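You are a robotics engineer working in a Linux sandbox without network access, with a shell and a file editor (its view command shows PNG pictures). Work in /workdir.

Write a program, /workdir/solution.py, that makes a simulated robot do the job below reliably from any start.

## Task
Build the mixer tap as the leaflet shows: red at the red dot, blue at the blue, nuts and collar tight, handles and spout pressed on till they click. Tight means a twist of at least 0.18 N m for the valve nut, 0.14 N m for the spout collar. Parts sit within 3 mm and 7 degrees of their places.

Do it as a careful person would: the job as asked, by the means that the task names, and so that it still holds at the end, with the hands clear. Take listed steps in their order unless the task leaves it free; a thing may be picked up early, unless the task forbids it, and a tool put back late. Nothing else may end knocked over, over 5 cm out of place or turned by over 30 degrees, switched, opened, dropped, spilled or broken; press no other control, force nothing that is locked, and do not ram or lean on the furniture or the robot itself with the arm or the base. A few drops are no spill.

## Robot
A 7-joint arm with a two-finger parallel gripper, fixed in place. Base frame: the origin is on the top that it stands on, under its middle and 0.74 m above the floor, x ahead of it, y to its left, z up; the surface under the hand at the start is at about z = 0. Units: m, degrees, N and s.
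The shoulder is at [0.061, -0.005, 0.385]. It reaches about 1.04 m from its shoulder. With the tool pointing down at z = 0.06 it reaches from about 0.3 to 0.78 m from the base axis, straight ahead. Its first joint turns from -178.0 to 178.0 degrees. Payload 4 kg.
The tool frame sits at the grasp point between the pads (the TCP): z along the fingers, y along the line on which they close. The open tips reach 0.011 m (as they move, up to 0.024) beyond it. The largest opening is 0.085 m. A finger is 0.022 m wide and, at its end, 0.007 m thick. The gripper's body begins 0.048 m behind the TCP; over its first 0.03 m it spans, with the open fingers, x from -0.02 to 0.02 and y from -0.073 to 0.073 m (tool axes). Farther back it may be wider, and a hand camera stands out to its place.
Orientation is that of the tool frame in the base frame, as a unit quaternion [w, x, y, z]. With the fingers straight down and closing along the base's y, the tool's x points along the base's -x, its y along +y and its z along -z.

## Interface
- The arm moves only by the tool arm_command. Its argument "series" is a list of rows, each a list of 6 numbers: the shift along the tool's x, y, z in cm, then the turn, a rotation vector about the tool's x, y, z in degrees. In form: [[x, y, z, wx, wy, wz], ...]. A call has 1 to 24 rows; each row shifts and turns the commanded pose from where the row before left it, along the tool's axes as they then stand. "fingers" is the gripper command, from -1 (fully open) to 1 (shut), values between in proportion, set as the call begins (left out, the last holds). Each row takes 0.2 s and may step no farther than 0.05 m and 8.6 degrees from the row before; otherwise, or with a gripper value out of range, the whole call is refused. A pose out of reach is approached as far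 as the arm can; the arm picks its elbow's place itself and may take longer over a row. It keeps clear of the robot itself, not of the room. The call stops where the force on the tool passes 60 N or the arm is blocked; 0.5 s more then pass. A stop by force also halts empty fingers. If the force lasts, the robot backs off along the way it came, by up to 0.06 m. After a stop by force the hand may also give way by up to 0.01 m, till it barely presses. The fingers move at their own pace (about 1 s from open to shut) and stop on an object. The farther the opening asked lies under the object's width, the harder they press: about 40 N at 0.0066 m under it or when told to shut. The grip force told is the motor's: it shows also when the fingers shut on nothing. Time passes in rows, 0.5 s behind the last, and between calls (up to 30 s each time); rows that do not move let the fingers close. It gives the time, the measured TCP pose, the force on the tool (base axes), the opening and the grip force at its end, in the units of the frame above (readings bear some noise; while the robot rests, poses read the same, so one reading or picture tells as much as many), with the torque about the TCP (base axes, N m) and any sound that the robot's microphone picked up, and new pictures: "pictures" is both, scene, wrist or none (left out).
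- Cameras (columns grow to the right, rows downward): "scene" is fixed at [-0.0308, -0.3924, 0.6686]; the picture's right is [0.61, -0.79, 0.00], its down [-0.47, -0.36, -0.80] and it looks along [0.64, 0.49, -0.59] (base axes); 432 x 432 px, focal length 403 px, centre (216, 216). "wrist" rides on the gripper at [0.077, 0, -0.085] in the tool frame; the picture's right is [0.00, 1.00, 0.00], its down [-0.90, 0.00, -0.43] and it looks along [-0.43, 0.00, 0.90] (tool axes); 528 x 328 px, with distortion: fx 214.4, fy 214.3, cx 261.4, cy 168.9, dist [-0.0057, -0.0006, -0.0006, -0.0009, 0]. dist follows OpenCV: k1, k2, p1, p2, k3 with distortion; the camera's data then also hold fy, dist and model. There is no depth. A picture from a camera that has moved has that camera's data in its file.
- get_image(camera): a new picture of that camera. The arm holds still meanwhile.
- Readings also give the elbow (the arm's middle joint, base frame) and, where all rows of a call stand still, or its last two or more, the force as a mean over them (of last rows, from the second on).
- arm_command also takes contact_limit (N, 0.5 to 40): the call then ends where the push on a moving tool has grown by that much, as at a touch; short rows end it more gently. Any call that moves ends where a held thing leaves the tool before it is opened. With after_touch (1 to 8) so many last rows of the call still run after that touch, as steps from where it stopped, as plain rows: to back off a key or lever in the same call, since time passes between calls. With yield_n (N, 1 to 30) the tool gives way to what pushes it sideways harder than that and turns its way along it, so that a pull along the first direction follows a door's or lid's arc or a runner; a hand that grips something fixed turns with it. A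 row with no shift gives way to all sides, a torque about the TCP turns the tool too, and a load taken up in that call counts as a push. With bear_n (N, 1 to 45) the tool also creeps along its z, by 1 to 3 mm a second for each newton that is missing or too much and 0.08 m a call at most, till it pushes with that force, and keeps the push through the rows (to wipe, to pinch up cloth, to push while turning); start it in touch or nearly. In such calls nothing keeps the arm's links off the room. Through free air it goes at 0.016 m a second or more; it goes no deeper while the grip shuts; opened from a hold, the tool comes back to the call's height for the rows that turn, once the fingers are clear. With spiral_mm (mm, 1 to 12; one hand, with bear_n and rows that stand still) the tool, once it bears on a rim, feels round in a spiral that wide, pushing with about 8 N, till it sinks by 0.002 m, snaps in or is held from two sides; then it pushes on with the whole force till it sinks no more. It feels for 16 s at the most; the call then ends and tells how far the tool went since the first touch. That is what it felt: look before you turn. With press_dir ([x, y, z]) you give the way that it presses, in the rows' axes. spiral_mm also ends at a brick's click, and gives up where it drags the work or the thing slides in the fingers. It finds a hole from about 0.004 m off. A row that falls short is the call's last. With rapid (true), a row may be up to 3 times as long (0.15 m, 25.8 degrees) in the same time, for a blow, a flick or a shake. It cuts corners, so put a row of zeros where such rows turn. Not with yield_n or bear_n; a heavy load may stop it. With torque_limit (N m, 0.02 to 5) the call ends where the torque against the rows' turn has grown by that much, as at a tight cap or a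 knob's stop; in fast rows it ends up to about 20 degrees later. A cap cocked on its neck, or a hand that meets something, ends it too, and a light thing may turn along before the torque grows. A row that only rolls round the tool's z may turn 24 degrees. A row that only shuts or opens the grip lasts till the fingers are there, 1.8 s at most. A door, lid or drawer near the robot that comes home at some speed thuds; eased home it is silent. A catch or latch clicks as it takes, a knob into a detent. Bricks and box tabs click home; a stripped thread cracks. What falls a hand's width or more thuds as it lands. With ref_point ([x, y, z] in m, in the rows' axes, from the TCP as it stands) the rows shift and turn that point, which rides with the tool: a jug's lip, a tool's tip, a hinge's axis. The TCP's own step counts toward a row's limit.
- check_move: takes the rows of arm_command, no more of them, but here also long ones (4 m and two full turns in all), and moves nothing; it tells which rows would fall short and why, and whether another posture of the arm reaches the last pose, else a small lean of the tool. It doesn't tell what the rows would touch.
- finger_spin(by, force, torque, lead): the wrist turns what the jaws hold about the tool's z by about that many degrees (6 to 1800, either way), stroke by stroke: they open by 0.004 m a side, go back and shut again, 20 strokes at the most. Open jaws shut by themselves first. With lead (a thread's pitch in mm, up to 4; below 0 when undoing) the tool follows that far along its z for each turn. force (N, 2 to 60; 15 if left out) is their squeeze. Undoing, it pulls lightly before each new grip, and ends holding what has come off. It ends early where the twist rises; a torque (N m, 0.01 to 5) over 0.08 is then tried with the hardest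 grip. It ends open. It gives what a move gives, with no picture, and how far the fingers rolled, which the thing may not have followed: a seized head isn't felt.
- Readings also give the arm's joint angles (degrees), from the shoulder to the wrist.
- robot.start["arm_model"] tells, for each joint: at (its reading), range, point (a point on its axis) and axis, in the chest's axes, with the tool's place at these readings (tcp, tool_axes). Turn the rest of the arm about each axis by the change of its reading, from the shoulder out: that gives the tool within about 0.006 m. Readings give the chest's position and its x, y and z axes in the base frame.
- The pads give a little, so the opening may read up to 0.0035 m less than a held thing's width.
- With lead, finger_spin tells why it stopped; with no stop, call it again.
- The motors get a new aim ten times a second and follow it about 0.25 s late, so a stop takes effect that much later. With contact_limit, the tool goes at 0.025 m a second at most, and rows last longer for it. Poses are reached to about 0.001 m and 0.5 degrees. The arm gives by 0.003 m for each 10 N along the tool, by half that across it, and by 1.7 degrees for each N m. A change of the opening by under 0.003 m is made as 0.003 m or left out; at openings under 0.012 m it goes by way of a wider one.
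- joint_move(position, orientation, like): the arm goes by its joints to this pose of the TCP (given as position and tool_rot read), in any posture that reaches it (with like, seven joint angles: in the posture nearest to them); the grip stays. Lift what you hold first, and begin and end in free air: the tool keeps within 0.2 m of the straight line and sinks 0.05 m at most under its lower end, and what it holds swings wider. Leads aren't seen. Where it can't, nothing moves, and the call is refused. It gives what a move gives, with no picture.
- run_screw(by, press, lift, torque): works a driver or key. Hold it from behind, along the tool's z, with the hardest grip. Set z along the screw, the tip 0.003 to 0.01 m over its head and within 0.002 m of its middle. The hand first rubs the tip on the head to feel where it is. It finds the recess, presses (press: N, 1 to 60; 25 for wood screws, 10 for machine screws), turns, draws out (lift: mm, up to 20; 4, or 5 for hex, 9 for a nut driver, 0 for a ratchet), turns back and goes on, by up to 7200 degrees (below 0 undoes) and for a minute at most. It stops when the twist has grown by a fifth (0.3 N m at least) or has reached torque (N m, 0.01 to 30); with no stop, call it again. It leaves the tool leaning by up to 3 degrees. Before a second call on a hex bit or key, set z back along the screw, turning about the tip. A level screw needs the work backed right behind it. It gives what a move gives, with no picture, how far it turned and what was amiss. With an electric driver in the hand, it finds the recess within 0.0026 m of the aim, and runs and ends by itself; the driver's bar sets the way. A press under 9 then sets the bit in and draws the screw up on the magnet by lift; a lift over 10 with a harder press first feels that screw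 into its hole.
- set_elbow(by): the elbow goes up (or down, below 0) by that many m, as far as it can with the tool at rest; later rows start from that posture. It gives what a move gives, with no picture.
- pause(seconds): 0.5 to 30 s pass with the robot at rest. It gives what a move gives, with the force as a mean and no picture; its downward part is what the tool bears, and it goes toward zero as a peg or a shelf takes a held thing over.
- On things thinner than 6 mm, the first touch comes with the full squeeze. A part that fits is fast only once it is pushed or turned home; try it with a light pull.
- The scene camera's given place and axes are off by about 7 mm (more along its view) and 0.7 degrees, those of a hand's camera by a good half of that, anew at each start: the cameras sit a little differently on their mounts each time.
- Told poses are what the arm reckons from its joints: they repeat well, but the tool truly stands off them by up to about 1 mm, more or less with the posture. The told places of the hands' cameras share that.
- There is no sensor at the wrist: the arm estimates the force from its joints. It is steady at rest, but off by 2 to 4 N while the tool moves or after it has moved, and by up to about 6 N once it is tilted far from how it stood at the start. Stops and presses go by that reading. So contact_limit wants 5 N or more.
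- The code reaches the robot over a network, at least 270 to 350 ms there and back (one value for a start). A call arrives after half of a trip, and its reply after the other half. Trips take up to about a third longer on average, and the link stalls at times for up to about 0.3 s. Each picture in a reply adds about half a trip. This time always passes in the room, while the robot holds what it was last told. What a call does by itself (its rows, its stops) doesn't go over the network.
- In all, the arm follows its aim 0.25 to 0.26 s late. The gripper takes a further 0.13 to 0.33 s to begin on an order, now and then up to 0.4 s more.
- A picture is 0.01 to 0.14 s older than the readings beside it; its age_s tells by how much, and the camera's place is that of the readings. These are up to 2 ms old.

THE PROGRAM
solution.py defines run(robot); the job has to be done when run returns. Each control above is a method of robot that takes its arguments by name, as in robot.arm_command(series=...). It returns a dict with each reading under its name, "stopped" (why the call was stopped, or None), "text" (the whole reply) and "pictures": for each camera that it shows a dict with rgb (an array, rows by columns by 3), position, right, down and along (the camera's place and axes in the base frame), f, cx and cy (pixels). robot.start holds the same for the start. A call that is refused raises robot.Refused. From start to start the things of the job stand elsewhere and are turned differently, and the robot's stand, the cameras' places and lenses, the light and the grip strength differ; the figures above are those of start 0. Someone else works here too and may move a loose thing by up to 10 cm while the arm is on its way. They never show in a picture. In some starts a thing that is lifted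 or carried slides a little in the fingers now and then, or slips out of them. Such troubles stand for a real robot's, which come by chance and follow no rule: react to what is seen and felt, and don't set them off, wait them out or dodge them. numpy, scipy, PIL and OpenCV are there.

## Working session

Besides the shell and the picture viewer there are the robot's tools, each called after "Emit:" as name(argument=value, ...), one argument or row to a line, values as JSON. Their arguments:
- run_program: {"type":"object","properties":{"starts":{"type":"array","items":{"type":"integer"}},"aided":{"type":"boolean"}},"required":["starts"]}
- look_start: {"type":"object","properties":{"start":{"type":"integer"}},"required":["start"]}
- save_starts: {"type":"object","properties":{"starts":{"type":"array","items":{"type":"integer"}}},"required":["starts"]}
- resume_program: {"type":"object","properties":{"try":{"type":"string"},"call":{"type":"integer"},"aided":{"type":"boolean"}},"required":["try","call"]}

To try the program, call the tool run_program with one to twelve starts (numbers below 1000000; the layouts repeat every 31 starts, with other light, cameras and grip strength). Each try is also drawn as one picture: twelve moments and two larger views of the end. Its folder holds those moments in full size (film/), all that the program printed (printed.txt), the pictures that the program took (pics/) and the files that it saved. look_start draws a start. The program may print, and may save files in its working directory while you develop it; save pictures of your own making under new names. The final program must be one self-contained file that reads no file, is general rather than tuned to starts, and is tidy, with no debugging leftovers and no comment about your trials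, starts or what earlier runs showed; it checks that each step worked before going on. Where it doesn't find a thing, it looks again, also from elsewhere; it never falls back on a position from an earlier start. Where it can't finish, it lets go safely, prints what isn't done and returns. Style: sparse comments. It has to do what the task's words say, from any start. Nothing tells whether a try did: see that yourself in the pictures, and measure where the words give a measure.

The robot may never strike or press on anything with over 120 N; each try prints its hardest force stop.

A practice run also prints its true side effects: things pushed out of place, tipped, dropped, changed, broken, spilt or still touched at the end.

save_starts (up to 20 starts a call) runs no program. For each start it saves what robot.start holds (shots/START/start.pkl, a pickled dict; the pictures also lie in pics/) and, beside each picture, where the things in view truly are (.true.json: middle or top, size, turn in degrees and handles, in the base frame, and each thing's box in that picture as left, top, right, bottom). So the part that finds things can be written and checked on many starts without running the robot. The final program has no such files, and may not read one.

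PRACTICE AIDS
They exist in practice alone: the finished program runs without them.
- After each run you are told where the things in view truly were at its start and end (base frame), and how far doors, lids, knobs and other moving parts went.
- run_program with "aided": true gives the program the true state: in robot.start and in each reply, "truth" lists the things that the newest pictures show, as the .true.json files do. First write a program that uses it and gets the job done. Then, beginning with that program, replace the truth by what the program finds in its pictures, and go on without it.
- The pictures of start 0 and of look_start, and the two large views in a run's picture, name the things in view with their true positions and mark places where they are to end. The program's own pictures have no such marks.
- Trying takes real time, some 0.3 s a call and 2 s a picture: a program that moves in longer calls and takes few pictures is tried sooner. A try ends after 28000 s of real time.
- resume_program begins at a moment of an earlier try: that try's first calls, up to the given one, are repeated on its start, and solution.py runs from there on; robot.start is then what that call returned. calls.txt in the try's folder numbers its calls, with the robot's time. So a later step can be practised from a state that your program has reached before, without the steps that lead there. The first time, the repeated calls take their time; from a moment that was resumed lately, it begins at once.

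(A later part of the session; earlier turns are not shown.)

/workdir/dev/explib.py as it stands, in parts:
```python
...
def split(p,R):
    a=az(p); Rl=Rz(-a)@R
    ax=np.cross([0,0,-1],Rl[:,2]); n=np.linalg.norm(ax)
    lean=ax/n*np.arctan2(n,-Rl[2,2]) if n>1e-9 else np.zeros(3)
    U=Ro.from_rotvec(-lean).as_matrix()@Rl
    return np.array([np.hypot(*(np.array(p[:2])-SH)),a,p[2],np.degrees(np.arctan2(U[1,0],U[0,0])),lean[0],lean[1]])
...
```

Emit:
run_program(
  starts=[50001,50002,50003,50004,50005,50006],
)

```text
start 50001: the program ran to its end; ended at 829 s after 470 calls; force stops 0; side effects: none; picture: runs/051_start50001/film.png
truly, at the start (base frame, m): seat seal middle [0.533, 0.015, 0.007], turned 147.0 degrees; red cartridge middle [0.564, 0.137, 0.027], turned 40.0 degrees; valve shroud middle [0.191, 0.173, 0.014], turned -135.0 degrees; seat seal middle [0.532, 0.231, 0.007], turned -134.0 degrees; blue cartridge middle [0.299, 0.055, 0.027], turned -106.0 degrees; valve shroud middle [0.66, 0.527, 0.014], turned 132.0 degrees; spout bush middle [0.626, 0.32, 0.014], turned -92.0 degrees; valve nut middle [0.396, -0.046, 0.007], turned -90.0 degrees; red tap handle middle [0.255, 0.23, 0.014], turned 144.0 degrees; valve nut middle [0.58, 0.498, 0.007], turned -142.0 degrees; blue tap handle middle [0.555, 0.569, 0.014], turned -44.0 degrees; spout collar middle [0.327, 0.294, 0.007], turned 49.0 degrees; swan spout middle [0.381, 0.391, 0.089], turned -66.0 degrees; spout block middle [0.424, 0.41, 0.024], turned 24.0 degrees; leaflet middle [0.214, 0.461, 0.133], turned 44.0 degrees
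truly, at the end (base frame, m): valve shroud middle [0.393, 0.223, 0.074], turned -130.0 degrees; valve shroud middle [0.499, 0.329, 0.074], turned 147.0 degrees; red tap handle middle [0.392, 0.223, 0.104], turned 45.0 degrees; blue tap handle middle [0.498, 0.328, 0.104], turned -136.0 degrees; spout collar middle [0.445, 0.276, 0.071], turned -46.0 degrees; swan spout middle [0.478, 0.244, 0.129], turned 46.0 degrees; spout block middle [0.425, 0.41, 0.024], turned 24.0 degrees; leaflet middle [0.214, 0.461, 0.133], turned 44.0 degrees
The tap is built.

start 50002: the program ran to its end; ended at 1026 s after 606 calls; force stops 0; side effects: none; picture: runs/051_start50002/film.png
truly, at the start (base frame, m): seat seal middle [0.485, 0.151, 0.007], turned 123.0 degrees; red cartridge middle [0.521, 0.253, 0.027], turned -93.0 degrees; valve shroud middle [0.208, -0.035, 0.014], turned 56.0 degrees; seat seal middle [0.638, 0.185, 0.007], turned -9.0 degrees; blue cartridge middle [0.434, 0.11, 0.027], turned -118.0 degrees; valve shroud middle [0.575, 0.354, 0.014], turned -78.0 degrees; spout bush middle [0.449, 0.015, 0.014], turned 172.0 degrees; valve nut middle [0.421, -0.101, 0.007], turned -35.0 degrees; red tap handle middle [0.244, 0.055, 0.014], turned 70.0 degrees; valve nut middle [0.686, 0.467, 0.007], turned -90.0 degrees; blue tap handle middle [0.413, 0.415, 0.014], turned -4.0 degrees; spout collar middle [0.168, 0.265, 0.007], turned 25.0 degrees; swan spout middle [0.221, 0.289, 0.089], turned -65.0 degrees; spout block middle [0.264, 0.308, 0.024], turned 25.0 degrees; leaflet middle [0.143, 0.44, 0.133], turned 45.0 degrees
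truly, at the end (base frame, m): valve shroud middle [0.428, 0.258, 0.074], turned 111.0 degrees; valve shroud middle [0.322, 0.152, 0.074], turned -73.0 degrees; red tap handle middle [0.321, 0.151, 0.104], turned 45.0 degrees; blue tap handle middle [0.428, 0.258, 0.104], turned -45.0 degrees; spout collar middle [0.375, 0.205, 0.071], turned -70.0 degrees; swan spout middle [0.408, 0.173, 0.129], turned 46.0 degrees; spout block middle [0.263, 0.309, 0.024], turned 22.0 degrees; leaflet middle [0.143, 0.44, 0.133], turned 45.0 degrees
The tap is built.

start 50003: the program ran to its end; ended at 908 s after 495 calls; force stops 0; side effects: none; picture: runs/051_start50003/film.png
truly, at the start (base frame, m): seat seal middle [0.286, 0.283, 0.007], turned -114.0 degrees; red cartridge middle [0.498, 0.12, 0.027], turned 86.0 degrees; valve shroud middle [0.284, 0.17, 0.014], turned -7.0 degrees; seat seal middle [0.462, 0.111, 0.007], turned -2.0 degrees; blue cartridge middle [0.221, 0.275, 0.027], turned 82.0 degrees; valve shroud middle [0.688, 0.078, 0.014], turned 121.0 degrees; spout bush middle [0.622, 0.091, 0.014], turned -73.0 degrees; valve nut middle [0.268, 0.057, 0.007], turned 13.0 degrees; red tap handle middle [0.285, 0.363, 0.014], turned -55.0 degrees; valve nut middle [0.804, 0.037, 0.007], turned 50.0 degrees; blue tap handle middle [0.713, 0.285, 0.014], turned -134.0 degrees; spout collar middle [0.467, 0.41, 0.007], turned 173.0 degrees; swan spout middle [0.572, 0.34, 0.089], turned -98.0 degrees
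truly, at the end (base frame, m): valve shroud middle [0.586, 0.23, 0.074], turned -27.0 degrees; valve shroud middle [0.436, 0.23, 0.074], turned 141.0 degrees; red tap handle middle [0.435, 0.23, 0.104], turned -90.0 degrees; blue tap handle middle [0.585, 0.23, 0.104], turned -90.0 degrees; spout collar middle [0.51, 0.23, 0.071], turned 64.0 degrees; swan spout middle [0.509, 0.184, 0.129], turned -1.0 degrees; spout block middle [0.618, 0.333, 0.024], turned -7.0 degrees; leaflet middle [0.523, 0.559, 0.133], turned 1.0 degrees
The tap is built.

start 50004: the program ran to its end; ended at 892 s after 513 calls; force stops 0; side effects: none; picture: runs/051_start50004/film.png
truly, at the start (base frame, m): seat seal middle [0.43, 0.404, 0.007], turned 36.0 degrees; red cartridge middle [0.593, 0.179, 0.027], turned 117.0 degrees; valve shroud middle [0.522, 0.154, 0.014], turned 102.0 degrees; seat seal middle [0.419, 0.202, 0.007], turned 91.0 degrees; blue cartridge middle [0.557, 0.092, 0.027], turned 44.0 degrees; valve shroud middle [0.698, 0.141, 0.014], turned 9.0 degrees; spout bush middle [0.633, 0.117, 0.014], turned 180.0 degrees; valve nut middle [0.37, 0.278, 0.007], turned -77.0 degrees; red tap handle middle [0.365, 0.354, 0.014], turned -119.0 degrees; valve nut middle [0.795, 0.18, 0.007], turned 135.0 degrees; blue tap handle middle [0.792, 0.263, 0.014], turned -153.0 degrees; spout collar middle [0.521, 0.419, 0.007], turned 160.0 degrees; swan spout middle [0.654, 0.394, 0.089], turned -103.0 degrees
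truly, at the end (base frame, m): valve shroud middle [0.486, 0.28, 0.074], turned 112.0 degrees; valve shroud middle [0.635, 0.28, 0.074], turned 28.0 degrees; red tap handle middle [0.485, 0.28, 0.104], turned -90.0 degrees; blue tap handle middle [0.635, 0.279, 0.104], turned -90.0 degrees; spout collar middle [0.56, 0.28, 0.071], turned 142.0 degrees; swan spout middle [0.56, 0.234, 0.129], turned 0.0 degrees; spout block middle [0.7, 0.383, 0.024], turned -13.0 degrees; leaflet middle [0.623, 0.589, 0.133], turned -1.0 degrees
The tap is built.

start 50005: the program ran to its end; ended at 992 s after 562 calls; force stops 0; side effects: none; picture: runs/051_start50005/film.png
truly, at the start (base frame, m): seat seal middle [0.337, 0.169, 0.007], turned 169.0 degrees; red cartridge middle [0.739, 0.482, 0.027], turned -88.0 degrees; valve shroud middle [0.493, 0.18, 0.014], turned 161.0 degrees; seat seal middle [0.643, 0.159, 0.007], turned -123.0 degrees; blue cartridge middle [0.214, 0.484, 0.027], turned 73.0 degrees; valve shroud middle [0.732, 0.395, 0.014], turned 69.0 degrees; spout bush middle [0.252, 0.33, 0.014], turned -54.0 degrees; valve nut middle [0.266, 0.071, 0.007], turned 59.0 degrees; red tap handle middle [0.238, 0.237, 0.014], turned 151.0 degrees; valve nut middle [0.72, 0.253, 0.007], turned 116.0 degrees; blue tap handle middle [0.652, 0.361, 0.014], turned 174.0 degrees; spout collar middle [0.383, 0.394, 0.007], turned -105.0 degrees; swan spout middle [0.494, 0.404, 0.089], turned -93.0 degrees
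truly, at the end (base frame, m): valve shroud middle [0.385, 0.28, 0.074], turned 151.0 degrees; valve shroud middle [0.536, 0.28, 0.074], turned 67.0 degrees; red tap handle middle [0.384, 0.28, 0.104], turned -180.0 degrees; blue tap handle middle [0.535, 0.28, 0.104], turned -179.0 degrees; spout collar middle [0.46, 0.28, 0.071], turned -145.0 degrees; swan spout middle [0.46, 0.234, 0.129], turned 0.0 degrees; spout block middle [0.541, 0.402, 0.024], turned -3.0 degrees; leaflet middle [0.463, 0.571, 0.133], turned 0.0 degrees
The tap is built.

start 50006: the program ran to its end; ended at 1276 s after 690 calls; force stops 0; side effects: none; picture: runs/051_start50006/film.png
truly, at the start (base frame, m): seat seal middle [0.488, 0.193, 0.007], turned -164.0 degrees; red cartridge middle [0.704, 0.034, 0.027], turned -37.0 degrees; valve shroud middle [0.474, 0.024, 0.014], turned -17.0 degrees; seat seal middle [0.842, 0.254, 0.007], turned -94.0 degrees; blue cartridge middle [0.168, 0.186, 0.027], turned 17.0 degrees; valve shroud middle [0.838, 0.373, 0.014], turned 97.0 degrees; spout bush middle [0.332, 0.407, 0.014], turned -107.0 degrees; valve nut middle [0.284, 0.219, 0.007], turned 107.0 degrees; red tap handle middle [0.283, 0.304, 0.014], turned 9.0 degrees; valve nut middle [0.701, 0.204, 0.007], turned -68.0 degrees; blue tap handle middle [0.662, 0.399, 0.014], turned -2.0 degrees; spout collar middle [0.406, 0.395, 0.007], turned 103.0 degrees; swan spout middle [0.527, 0.401, 0.089], turned -102.0 degrees; leaflet middle [0.481, 0.609, 0.133], turned 1.0 degrees
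truly, at the end (base frame, m): valve shroud middle [0.435, 0.28, 0.074], turned 23.0 degrees; valve shroud middle [0.586, 0.28, 0.074], turned 166.0 degrees; red tap handle middle [0.435, 0.28, 0.104], turned 0.0 degrees; blue tap handle middle [0.585, 0.28, 0.104], turned 0.0 degrees; spout collar middle [0.51, 0.28, 0.071], turned 74.0 degrees; swan spout middle [0.511, 0.234, 0.129], turned 1.0 degrees; spout block middle [0.574, 0.391, 0.024], turned -12.0 degrees; leaflet middle [0.481, 0.609, 0.133], turned 1.0 degrees
Trying the seal again: the seal does not sit right.
Trying the seal again: stopped in row 4: the force on the tool changed by as much as was asked; the commanded pose now lies on the row's line, as far along as the tool got.
The tap is built.
```

```bash
cd /workdir/runs/051_start50006 && ls && ls pics | wc -l && ls pics | head -8 && sed -n 1,215p calls.txt | cut -c1-130
```

```text
calls.txt
film
film.png
pics
printed.txt
solution.py
246
000_scene.json
000_scene.png
000_wrist.json
000_wrist.png
001_wrist.json
001_wrist.png
002_scene.json
002_scene.png
1 0.2 s get_image
2 0.8 s get_image
3 7.5 s arm_command
4 10.4 s arm_command
5 10.7 s get_image
6 13.0 s arm_command
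7 13.4 s get_image
8 15.9 s arm_command
9 16.2 s get_image
10 18.7 s arm_command
11 19.1 s get_image
12 21.0 s arm_command
13 21.3 s get_image
14 23.8 s arm_command
15 24.1 s get_image
16 29.9 s arm_command
17 30.3 s get_image
18 32.8 s arm_command
19 33.2 s get_image
20 35.1 s arm_command
21 35.5 s get_image
22 38.4 s arm_command
23 38.7 s get_image
24 42.0 s arm_command
25 42.3 s get_image
26 45.2 s arm_command
27 45.6 s get_image
28 59.1 s arm_command
29 59.5 s get_image
30 63.0 s arm_command
31 63.4 s get_image
32 67.0 s arm_command
33 67.4 s get_image
34 68.0 s check_move
35 72.2 s arm_command
36 72.6 s get_image
37 73.3 s check_move
38 75.0 s arm_command
39 75.4 s get_image
40 76.0 s check_move
41 77.5 s arm_command
42 77.8 s get_image
43 80.1 s check_move
44 82.6 s arm_command
45 82.9 s get_image
46 86.7 s arm_command
47 88.5 s arm_command
48 88.9 s get_image
49 90.7 s arm_command
50 91.1 s check_move
51 94.2 s arm_command
52 95.7 s arm_command
53 97.3 s arm_command
54 99.0 s arm_command
55 100.8 s arm_command
56 101.2 s get_image
57 102.1 s check_move
58 105.9 s arm_command
59 106.2 s get_image
60 110.1 s arm_command
61 112.0 s arm_command
62 112.4 s get_image
63 114.2 s arm_command
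64 115.4 s check_move
65 117.7 s arm_command
66 119.2 s arm_command
67 121.5 s arm_command
68 123.2 s arm_command
69 124.6 s arm_command
70 125.4 s check_move
71 127.1 s arm_command
72 127.5 s get_image
73 131.3 s arm_command
74 133.2 s arm_command
75 133.5 s get_image
76 135.4 s arm_command
77 135.8 s check_move
78 138.7 s arm_command
79 140.3 s arm_command
80 142.1 s arm_command
81 143.1 s arm_command
82 143.5 s get_image
83 147.0 s arm_command
84 147.4 s get_image
85 149.8 s arm_command
86 150.2 s get_image
87 152.7 s arm_command
88 156.2 s arm_command
89 157.9 s arm_command
90 159.0 s arm_command
91 165.4 s arm_command
92 165.8 s get_image
93 168.1 s arm_command
94 168.4 s get_image
95 171.5 s arm_command
96 171.8 s get_image
97 174.5 s arm_command
98 174.9 s get_image
99 176.8 s arm_command
100 177.1 s get_image
101 180.3 s arm_command
102 180.7 s get_image
103 186.3 s arm_command
104 186.7 s get_image
105 189.0 s arm_command
106 189.4 s get_image
107 191.4 s arm_command
108 191.8 s get_image
109 193.9 s arm_command
110 194.3 s get_image
111 196.8 s arm_command
112 197.1 s get_image
113 199.9 s arm_command
114 200.3 s get_image
115 214.4 s check_move
116 219.9 s arm_command
117 220.3 s get_image
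118 224.7 s arm_command
119 225.8 s arm_command
120 227.4 s arm_command
121 228.9 s arm_command
122 235.2 s arm_command
123 235.6 s get_image
124 237.6 s arm_command
125 238.0 s get_image
126 240.4 s arm_command
127 240.8 s get_image
128 243.4 s arm_command
129 243.8 s get_image
130 246.4 s arm_command
131 246.8 s get_image
132 250.0 s arm_command
133 250.3 s get_image
134 256.0 s arm_command
135 256.4 s get_image
136 259.4 s arm_command
137 259.8 s get_image
138 262.4 s arm_command
139 262.8 s get_image
140 265.0 s arm_command
141 265.4 s get_image
142 268.6 s arm_command
143 269.0 s get_image
144 271.2 s arm_command
145 271.6 s get_image
146 290.9 s check_move
147 297.2 s arm_command
148 297.6 s get_image
149 302.0 s arm_command
150 303.9 s arm_command
151 304.2 s get_image
152 306.1 s arm_command
153 307.1 s check_move
154 309.2 s arm_command
155 310.7 s arm_command
156 313.0 s arm_command
157 314.5 s arm_command
158 315.9 s arm_command
159 317.8 s arm_command
160 324.0 s arm_command
161 324.4 s get_image
162 326.6 s arm_command
163 326.9 s get_image
164 329.9 s arm_command
165 330.3 s get_image
166 332.8 s arm_command
167 333.2 s get_image
168 335.9 s arm_command
169 336.3 s get_image
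170 338.6 s arm_command
171 339.0 s get_image
172 345.4 s arm_command
173 345.8 s get_image
174 348.1 s arm_command
175 348.5 s get_image
176 350.4 s arm_command
177 350.8 s get_image
178 352.9 s arm_command
179 353.3 s get_image
180 355.8 s arm_command
181 356.1 s get_image
182 358.4 s arm_command
183 358.8 s get_image
184 371.2 s check_move
185 376.4 s arm_command
186 376.8 s get_image
187 380.5 s arm_command
188 382.9 s arm_command
189 383.3 s get_image
190 385.4 s arm_command
191 387.3 s check_move
192 391.2 s arm_command
193 392.9 s arm_command
194 395.1 s arm_command
195 396.6 s arm_command
196 398.1 s arm_command
197 399.2 s check_move
198 401.4 s arm_command
199 401.8 s get_image
200 405.5 s arm_command
201 407.2 s arm_command
202 407.6 s get_image
203 409.4 s arm_command
204 409.9 s check_move
205 413.4 s arm_command
206 414.9 s arm_command
207 416.4 s arm_command
208 418.3 s arm_command
209 419.8 s arm_command
210 421.3 s arm_command
211 422.8 s arm_command
212 424.4 s arm_command
213 425.9 s arm_command
214 427.3 s arm_command
215 428.9 s arm_command
```

```bash
cd /workdir/runs/051_start50006 && cat > /workdir/tmp/sheet.py <<'EOF'
import sys,glob,os,cv2,numpy as np
run=sys.argv[1]; calls=[int(a) for a in sys.argv[2:]]
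gi=[int(l.split()[0]) for l in open(f'/workdir/runs/{run}/calls.txt') if 'get_image' in l]
ims=[]
for c in calls:
    k=gi.index(c)+1
    f=glob.glob(f'/workdir/runs/{run}/pics/{k:03d}_*.png')[0]
    im=cv2.resize(cv2.imread(f),(528,328)); cv2.putText(im,f'call {c}',(5,18),0,0.6,(0,255,255),2); ims.append(im)
while len(ims)%3: ims.append(0*ims[0])
cv2.imwrite('/workdir/tmp/sheet.png',np.vstack([np.hstack(ims[i:i+3]) for i in range(0,len(ims),3)]))
EOF
grep get_image calls.txt | awk '$1>200 {printf "%s ", $1}'; python /workdir/tmp/sheet.py 051_start50006 56 59 62 72 75 82 84 86 117 148 151 186
```

```text
202 217 221 225 233 236 239 250 253 263 267 270 274 352 355 358 363 445 449 452 458 463 467 470 474 565 568 571 575 580 583 586 597 601 605 610 615 618 622 640 644 647 651 663 667 671 679 687 689 Traceback (most recent call last):
  File "/workdir/tmp/sheet.py", line 7, in <module>
    f=glob.glob(f'/workdir/runs/{run}/pics/{k:03d}_*.png')[0]
      ~~~~~~~~~~~~~~~~~~~~~~~~~~~~~~~~~~~~~~~~~~~~~~~~~~~~^^^
IndexError: list index out of range
```

View /workdir/tmp/sheet.png

```text
The path /workdir/tmp/sheet.png does not exist. Please provide a valid path.
```

```bash
cd /workdir && ls runs/051_start50006/pics | grep png | head -12 | tr '\n' ' '; sed -i 's/k=gi.index(c)+1/k=c/' tmp/sheet.py && python tmp/sheet.py 051_start50006 56 59 62 72 75 82 84 86 117 148 151 186
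```

```text
000_scene.png 000_wrist.png 001_wrist.png 002_scene.png 006_wrist.png 009_wrist.png 011_wrist.png 014_wrist.png 016_wrist.png 019_wrist.png 022_wrist.png 024_wrist.png Traceback (most recent call last):
  File "/workdir/tmp/sheet.py", line 7, in <module>
    f=glob.glob(f'/workdir/runs/{run}/pics/{k:03d}_*.png')[0]
      ~~~~~~~~~~~~~~~~~~~~~~~~~~~~~~~~~~~~~~~~~~~~~~~~~~~~^^^
IndexError: list index out of range
```

View /workdir/tmp/sheet.png

```text
The path /workdir/tmp/sheet.png does not exist. Please provide a valid path.
```

```bash
cd /workdir && cat > tmp/sheet.py <<'EOF'
import sys,glob,os,cv2,numpy as np
run=sys.argv[1]; calls=[int(a) for a in sys.argv[2:]]
gi=[int(l.split()[0]) for l in open(f'/workdir/runs/{run}/calls.txt') if 'get_image' in l]
fs=sorted(glob.glob(f'/workdir/runs/{run}/pics/*.png'),key=lambda f:int(os.path.basename(f).split('_')[0]))[2:]
print(len(gi),len(fs))
ims=[]
for c in calls:
    im=cv2.resize(cv2.imread(fs[gi.index(c)]),(528,328)); cv2.putText(im,f'call {c}',(5,18),0,0.6,(0,255,255),2); ims.append(im)
while len(ims)%3: ims.append(0*ims[0])
cv2.imwrite('/workdir/tmp/sheet.png',np.vstack([np.hstack(ims[i:i+3]) for i in range(0,len(ims),3)]))
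EOF
python tmp/sheet.py 051_start50006 56 59 62 72 75 82 84 86 117 148 151 186
```

```text
121 121
```

View /workdir/tmp/sheet.png

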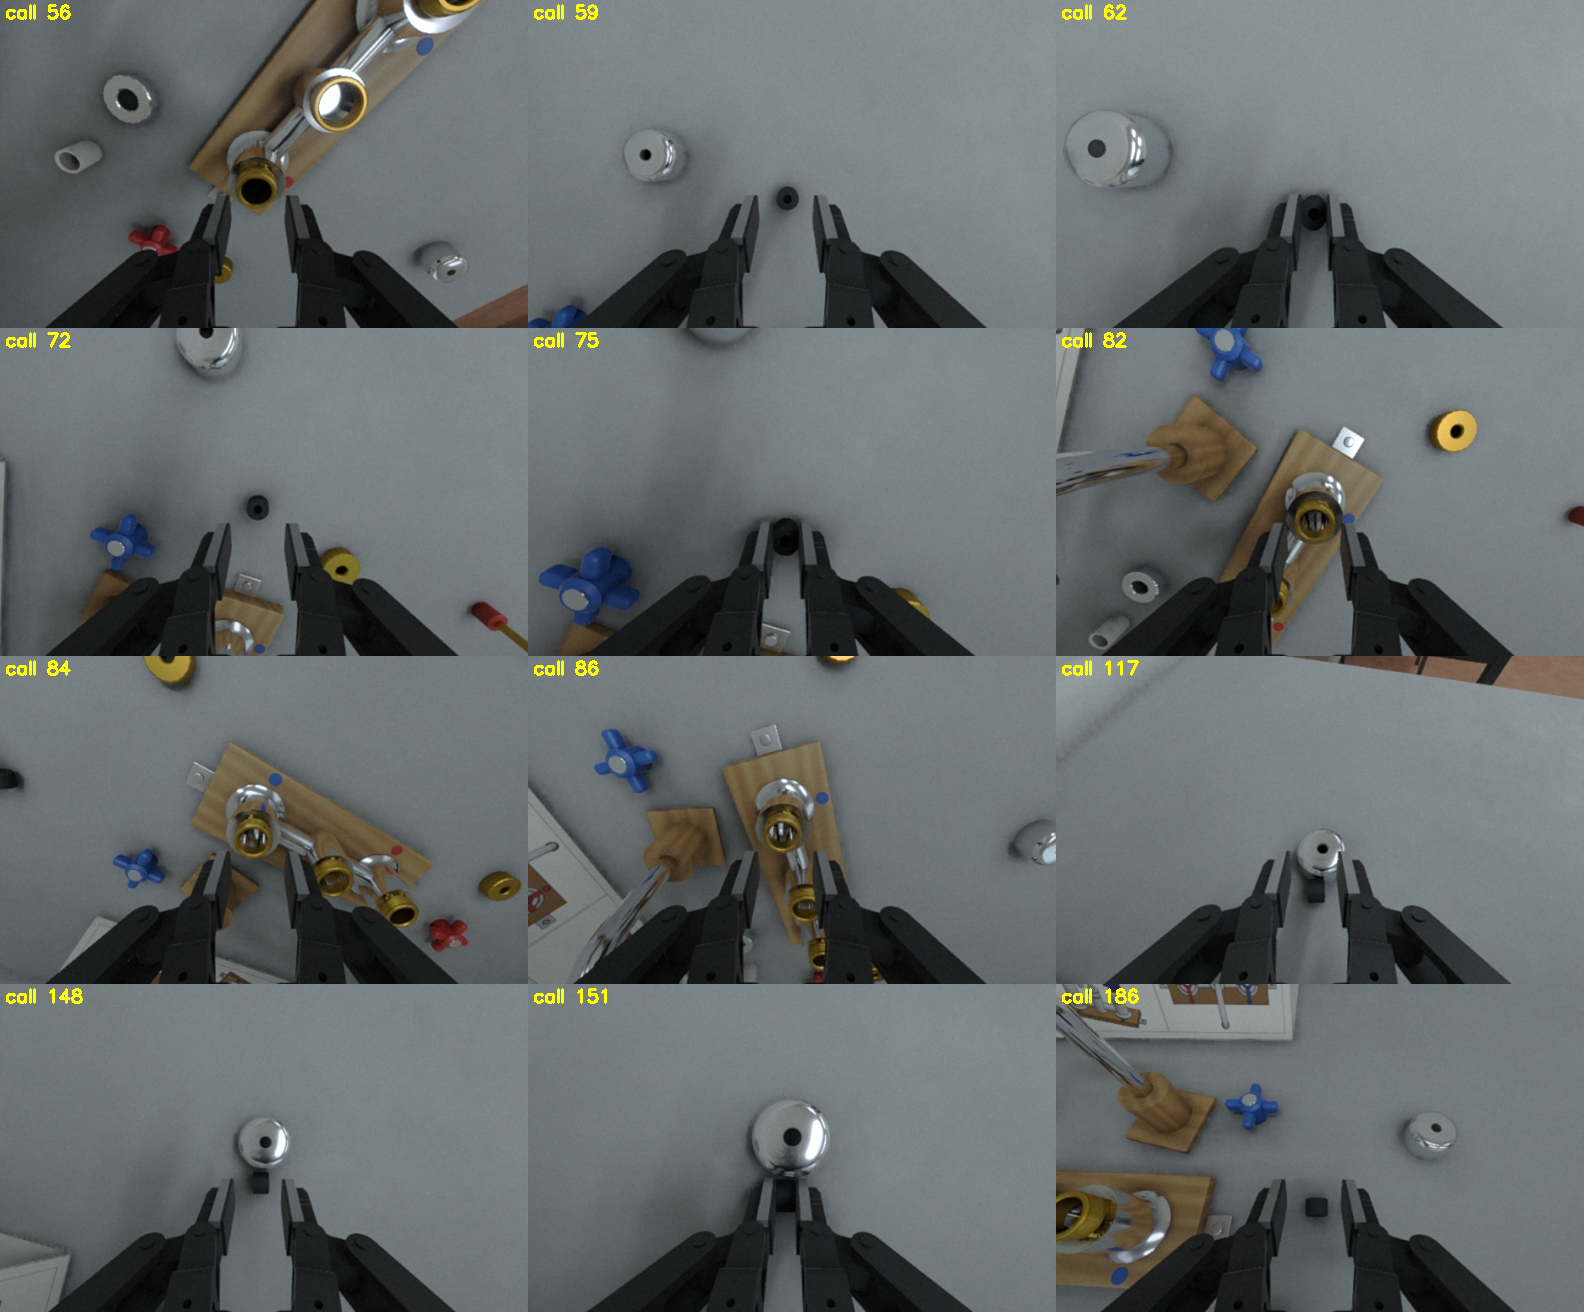

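```bash
cd /workdir && python tmp/sheet.py 051_start50006 199 202 217 221 225 233 236 239 250; sed -n 215,255p runs/051_start50006/calls.txt | tr '\n' ';'
```

```text
121 121
215 428.9 s arm_command;216 429.9 s arm_command;217 430.3 s get_image;218 433.0 s set_elbow;219 433.8 s check_move;220 437.2 s arm_command;221 437.6 s get_image;222 442.0 s arm_command;223 443.5 s arm_command;224 445.2 s arm_command;225 445.6 s get_image;226 447.4 s arm_command;227 447.9 s check_move;228 453.6 s arm_command;229 455.0 s arm_command;230 457.9 s arm_command;231 459.4 s arm_command;232 460.7 s arm_command;233 461.2 s get_image;234 462.2 s check_move;235 465.4 s arm_command;236 465.7 s get_image;237 469.4 s arm_command;238 471.1 s arm_command;239 471.4 s get_image;240 473.4 s arm_command;241 474.6 s check_move;242 480.4 s arm_command;243 481.7 s arm_command;244 483.2 s arm_command;245 485.7 s arm_command;246 487.4 s arm_command;247 488.9 s arm_command;248 489.9 s check_move;249 491.4 s arm_command;250 491.8 s get_image;251 495.6 s arm_command;252 497.3 s arm_command;253 497.7 s get_image;254 499.6 s arm_command;255 500.0 s check_move;
```

View /workdir/tmp/sheet.png

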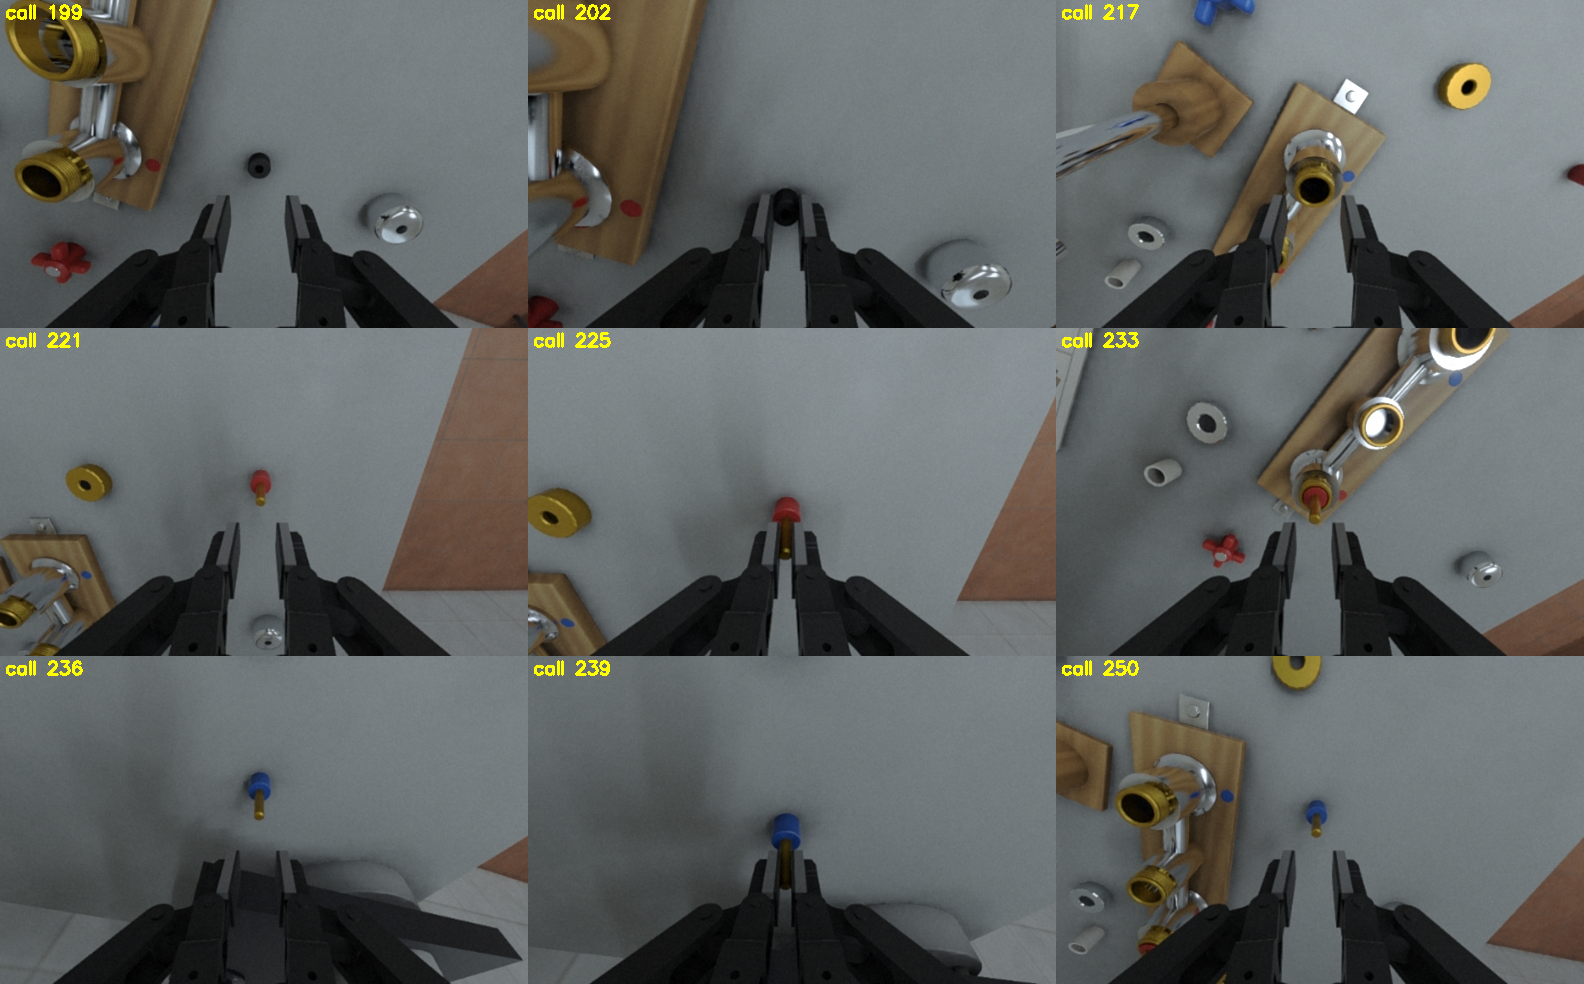

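Emit:
run_program(
  starts=[50007,50008,50009,50010,50011,50012],
)

```text
start 50007: the program ran to its end; ended at 1002 s after 575 calls; force stops 0; side effects: none; picture: runs/052_start50007/film.png
truly, at the start (base frame, m): seat seal middle [0.14, 0.235, 0.007], turned -34.0 degrees; red cartridge middle [0.624, 0.02, 0.027], turned -159.0 degrees; valve shroud middle [0.415, -0.037, 0.014], turned -100.0 degrees; seat seal middle [0.566, 0.09, 0.007], turned -154.0 degrees; blue cartridge middle [0.42, 0.101, 0.027], turned -175.0 degrees; valve shroud middle [0.746, 0.245, 0.014], turned 61.0 degrees; spout bush middle [0.289, 0.238, 0.014], turned 176.0 degrees; valve nut middle [0.214, 0.211, 0.007], turned 154.0 degrees; red tap handle middle [0.288, 0.344, 0.014], turned -14.0 degrees; valve nut middle [0.865, 0.259, 0.007], turned -19.0 degrees; blue tap handle middle [0.62, 0.28, 0.014], turned -92.0 degrees; spout collar middle [0.364, 0.281, 0.007], turned 28.0 degrees; swan spout middle [0.415, 0.308, 0.089], turned -62.0 degrees; spout block middle [0.457, 0.33, 0.024], turned 28.0 degrees; leaflet middle [0.423, 0.512, 0.133], turned -1.0 degrees
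truly, at the end (base frame, m): valve shroud middle [0.386, 0.18, 0.074], turned -60.0 degrees; valve shroud middle [0.536, 0.18, 0.074], turned 61.0 degrees; red tap handle middle [0.385, 0.18, 0.104], turned -90.0 degrees; blue tap handle middle [0.535, 0.18, 0.104], turned -90.0 degrees; spout collar middle [0.46, 0.18, 0.071], turned 66.0 degrees; swan spout middle [0.461, 0.134, 0.129], turned 2.0 degrees; spout block middle [0.456, 0.333, 0.024], turned 27.0 degrees; leaflet middle [0.423, 0.512, 0.133], turned -1.0 degrees
Trying the seal again: the fingers did not get the seal.
The tap is built.

start 50008: the program ran to its end; ended at 857 s after 460 calls; force stops 0; side effects: none; picture: runs/052_start50008/film.png
truly, at the start (base frame, m): seat seal middle [0.524, 0.097, 0.007], turned 145.0 degrees; red cartridge middle [0.407, 0.282, 0.027], turned -101.0 degrees; valve shroud middle [0.185, 0.301, 0.014], turned 173.0 degrees; seat seal middle [0.698, 0.095, 0.007], turned 153.0 degrees; blue cartridge middle [0.344, 0.098, 0.027], turned 4.0 degrees; valve shroud middle [0.726, 0.161, 0.014], turned 167.0 degrees; spout bush middle [0.511, 0.031, 0.014], turned 137.0 degrees; valve nut middle [0.353, 0.015, 0.007], turned 170.0 degrees; red tap handle middle [0.285, 0.29, 0.014], turned 9.0 degrees; valve nut middle [0.782, 0.088, 0.007], turned -165.0 degrees; blue tap handle middle [0.785, 0.321, 0.014], turned 23.0 degrees; spout collar middle [0.5, 0.358, 0.007], turned 87.0 degrees; swan spout middle [0.607, 0.31, 0.089], turned -94.0 degrees; spout block middle [0.654, 0.307, 0.024], turned -4.0 degrees; leaflet middle [0.508, 0.506, 0.133], turned 2.0 degrees
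truly, at the end (base frame, m): valve shroud middle [0.585, 0.18, 0.074], turned 122.0 degrees; valve shroud middle [0.435, 0.18, 0.074], turned -173.0 degrees; red tap handle middle [0.435, 0.18, 0.104], turned 0.0 degrees; blue tap handle middle [0.584, 0.18, 0.104], turned 0.0 degrees; spout collar middle [0.51, 0.18, 0.071], turned -168.0 degrees; swan spout middle [0.51, 0.134, 0.129], turned -1.0 degrees; spout block middle [0.654, 0.308, 0.024], turned -4.0 degrees; leaflet middle [0.508, 0.506, 0.133], turned 2.0 degrees
The tap is built.

start 50009: the program ran to its end; ended at 941 s after 514 calls; force stops 0; side effects: none; picture: runs/052_start50009/film.png
truly, at the start (base frame, m): seat seal middle [0.587, 0.217, 0.007], turned 44.0 degrees; red cartridge middle [0.566, 0.104, 0.027], turned 44.0 degrees; valve shroud middle [0.396, 0.382, 0.014], turned 78.0 degrees; seat seal middle [0.829, 0.163, 0.007], turned 95.0 degrees; blue cartridge middle [0.56, 0.157, 0.027], turned 175.0 degrees; valve shroud middle [0.653, 0.186, 0.014], turned -176.0 degrees; spout bush middle [0.281, 0.472, 0.014], turned -100.0 degrees; valve nut middle [0.358, 0.048, 0.007], turned 122.0 degrees; red tap handle middle [0.326, 0.264, 0.014], turned -148.0 degrees; valve nut middle [0.737, 0.022, 0.007], turned 43.0 degrees; blue tap handle middle [0.772, 0.317, 0.014], turned -56.0 degrees; spout collar middle [0.481, 0.395, 0.007], turned 157.0 degrees; swan spout middle [0.587, 0.384, 0.089], turned -88.0 degrees
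truly, at the end (base frame, m): valve shroud middle [0.635, 0.28, 0.074], turned 57.0 degrees; valve shroud middle [0.486, 0.28, 0.074], turned 163.0 degrees; red tap handle middle [0.485, 0.28, 0.104], turned 179.0 degrees; blue tap handle middle [0.635, 0.279, 0.104], turned 0.0 degrees; spout collar middle [0.56, 0.28, 0.071], turned 117.0 degrees; swan spout middle [0.56, 0.234, 0.129], turned 0.0 degrees; spout block middle [0.634, 0.385, 0.024], turned -1.0 degrees; leaflet middle [0.597, 0.568, 0.133], turned -3.0 degrees
The tap is built.

start 50010: the program ran to its end; ended at 1195 s after 658 calls; force stops 0; side effects: none; picture: runs/052_start50010/film.png
truly, at the start (base frame, m): seat seal middle [0.479, 0.14, 0.007], turned 11.0 degrees; red cartridge middle [0.428, 0.457, 0.027], turned -178.0 degrees; valve shroud middle [0.11, 0.407, 0.014], turned -62.0 degrees; seat seal middle [0.39, 0.132, 0.007], turned -72.0 degrees; blue cartridge middle [0.504, 0.337, 0.027], turned 34.0 degrees; valve shroud middle [0.839, 0.157, 0.014], turned -45.0 degrees; spout bush middle [0.479, 0.178, 0.014], turned 174.0 degrees; valve nut middle [0.238, 0.168, 0.007], turned 77.0 degrees; red tap handle middle [0.242, 0.376, 0.014], turned -79.0 degrees; valve nut middle [0.641, 0.057, 0.007], turned -16.0 degrees; blue tap handle middle [0.665, 0.317, 0.014], turned 28.0 degrees; spout collar middle [0.346, 0.426, 0.007], turned 118.0 degrees; swan spout middle [0.498, 0.4, 0.089], turned -90.0 degrees; spout block middle [0.545, 0.4, 0.024], turned 0.0 degrees; leaflet middle [0.44, 0.601, 0.133], turned 2.0 degrees
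truly, at the end (base frame, m): valve shroud middle [0.536, 0.28, 0.074], turned -108.0 degrees; valve shroud middle [0.385, 0.28, 0.074], turned -36.0 degrees; red tap handle middle [0.385, 0.28, 0.104], turned -92.0 degrees; blue tap handle middle [0.535, 0.279, 0.104], turned 89.0 degrees; spout collar middle [0.46, 0.28, 0.071], turned 98.0 degrees; swan spout middle [0.461, 0.234, 0.129], turned 1.0 degrees; spout block middle [0.545, 0.4, 0.024], turned -3.0 degrees; leaflet middle [0.44, 0.601, 0.133], turned 2.0 degrees
Trying the blue cartridge again: stopped in row 4: the held thing left the tool; the commanded pose is now the measured one.
Trying the shroud again: stopped in row 4: the held thing left the tool; the commanded pose is now the measured one.
The tap is built.

start 50011: the program ran to its end; ended at 1038 s after 577 calls; force stops 0; side effects: none; picture: runs/052_start50011/film.png
truly, at the start (base frame, m): seat seal middle [0.249, 0.22, 0.007], turned -27.0 degrees; red cartridge middle [0.218, 0.78, 0.027], turned 40.0 degrees; valve shroud middle [0.318, 0.37, 0.014], turned -15.0 degrees; seat seal middle [0.302, 0.661, 0.007], turned -179.0 degrees; blue cartridge middle [0.317, 0.467, 0.027], turned -154.0 degrees; valve shroud middle [0.281, 0.582, 0.014], turned -173.0 degrees; spout bush middle [0.249, 0.491, 0.014], turned -119.0 degrees; valve nut middle [0.201, 0.35, 0.007], turned 153.0 degrees; red tap handle middle [0.043, 0.38, 0.014], turned 100.0 degrees; valve nut middle [0.322, 0.756, 0.007], turned -163.0 degrees; blue tap handle middle [0.116, 0.8, 0.014], turned 22.0 degrees; spout collar middle [0.073, 0.456, 0.007], turned 72.0 degrees; swan spout middle [0.062, 0.656, 0.089], turned 30.0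 degrees; leaflet middle [-0.138, 0.458, 0.133], turned 87.0 degrees; spout block middle [0.038, 0.696, 0.024], turned 120.0 degrees
truly, at the end (base frame, m): valve shroud middle [0.17, 0.636, 0.074], turned 5.0 degrees; valve shroud middle [0.17, 0.486, 0.074], turned -163.0 degrees; red tap handle middle [0.17, 0.485, 0.104], turned 90.0 degrees; blue tap handle middle [0.17, 0.635, 0.104], turned 0.0 degrees; spout collar middle [0.17, 0.56, 0.071], turned 86.0 degrees; swan spout middle [0.216, 0.561, 0.129], turned 91.0 degrees; spout block middle [0.039, 0.696, 0.024], turned 120.0 degrees; leaflet middle [-0.138, 0.458, 0.133], turned 87.0 degrees
Trying the nut again: stopped in row 4: the held thing left the tool; the commanded pose is now the measured one.
The tap is built.

start 50012: the program ran to its end; ended at 1006 s after 563 calls; force stops 0; side effects: none; picture: runs/052_start50012/film.png
truly, at the start (base frame, m): seat seal middle [0.671, 0.15, 0.007], turned -69.0 degrees; red cartridge middle [0.555, 0.365, 0.027], turned 28.0 degrees; valve shroud middle [0.804, 0.357, 0.014], turned 155.0 degrees; seat seal middle [0.636, 0.334, 0.007], turned -133.0 degrees; blue cartridge middle [0.731, 0.436, 0.027], turned 79.0 degrees; valve shroud middle [0.269, 0.242, 0.014], turned 83.0 degrees; spout bush middle [0.541, 0.305, 0.014], turned 10.0 degrees; valve nut middle [0.815, 0.257, 0.007], turned 37.0 degrees; red tap handle middle [0.821, 0.125, 0.014], turned -111.0 degrees; valve nut middle [0.2, 0.278, 0.007], turned 29.0 degrees; blue tap handle middle [0.365, 0.055, 0.014], turned -122.0 degrees; spout collar middle [0.64, 0.075, 0.007], turned 170.0 degrees; swan spout middle [0.583, 0.085, 0.089], turned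 80.0 degrees; leaflet middle [0.668, -0.086, 0.133], turned 175.0 degrees; spout block middle [0.537, 0.094, 0.024], turned 170.0 degrees
truly, at the end (base frame, m): valve shroud middle [0.666, 0.22, 0.074], turned 145.0 degrees; valve shroud middle [0.515, 0.22, 0.074], turned 63.0 degrees; red tap handle middle [0.665, 0.22, 0.104], turned -90.0 degrees; blue tap handle middle [0.515, 0.221, 0.104], turned -90.0 degrees; spout collar middle [0.59, 0.22, 0.071], turned -176.0 degrees; swan spout middle [0.593, 0.266, 0.129], turned 176.0 degrees; spout block middle [0.539, 0.094, 0.024], turned 163.0 degrees; leaflet middle [0.668, -0.086, 0.133], turned 175.0 degrees
The tap is built.
```

```bash
cd /workdir && tail -62 runs/052_start50012/calls.txt | tr '\n' ';' | sed 's/arm_command/a/g'; echo; c=$(grep get_image runs/052_start50012/calls.txt | tail -6 | awk '{printf "%s ", $1}'); python tmp/sheet.py 052_start50012 $c; mkdir -p tmp/keep && cp -r runs/052_start50012/pics tmp/keep/p50012; cat runs/052_start50012/pics/$(ls runs/052_start50012/pics | tail -2 | head -1)
```

```text
502 894.2 s a;503 895.6 s a;504 897.1 s a;505 899.1 s a;506 901.6 s a;507 902.6 s a;508 902.9 s get_image;509 903.6 s check_move;510 904.9 s a;511 909.5 s a;512 909.8 s get_image;513 913.5 s a;514 915.3 s a;515 915.7 s get_image;516 917.5 s a;517 917.9 s check_move;518 922.7 s a;519 924.1 s a;520 924.4 s get_image;521 926.0 s a;522 928.1 s a;523 929.5 s a;524 931.2 s a;525 932.6 s a;526 933.9 s a;527 935.3 s a;528 937.4 s a;529 938.9 s a;530 939.9 s a;531 942.0 s a;532 943.4 s a;533 945.3 s a;534 947.7 s a;535 948.7 s a;536 949.1 s get_image;537 949.8 s check_move;538 950.8 s a;539 954.1 s a;540 954.5 s get_image;541 957.9 s a;542 961.4 s a;543 963.2 s a;544 963.5 s get_image;545 967.5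 s a;546 968.0 s check_move;547 974.6 s a;548 975.8 s a;549 977.3 s a;550 982.7 s a;551 984.5 s a;552 986.9 s a;553 987.3 s get_image;554 990.3 s a;555 991.7 s a;556 993.5 s a;557 996.0 s a;558 998.0 s a;559 999.6 s a;560 1000.0 s get_image;561 1003.5 s a;562 1003.8 s get_image;563 1005.4 s a;
79 79
{"position": [0.6681, 0.218, 0.3453], "right": [0.0025, -1.0, -0.0013], "down": [-0.9038, -0.0028, 0.4279], "along": [-0.4279, 0.0001, -0.9038], "f": 214.4, "cx": 261.4, "cy": 168.9, "fy": 214.3, "dist": [-0.0057, -0.0006, -0.0006, -0.0009, 0], "model": "radial", "age_s": 0.039}
```

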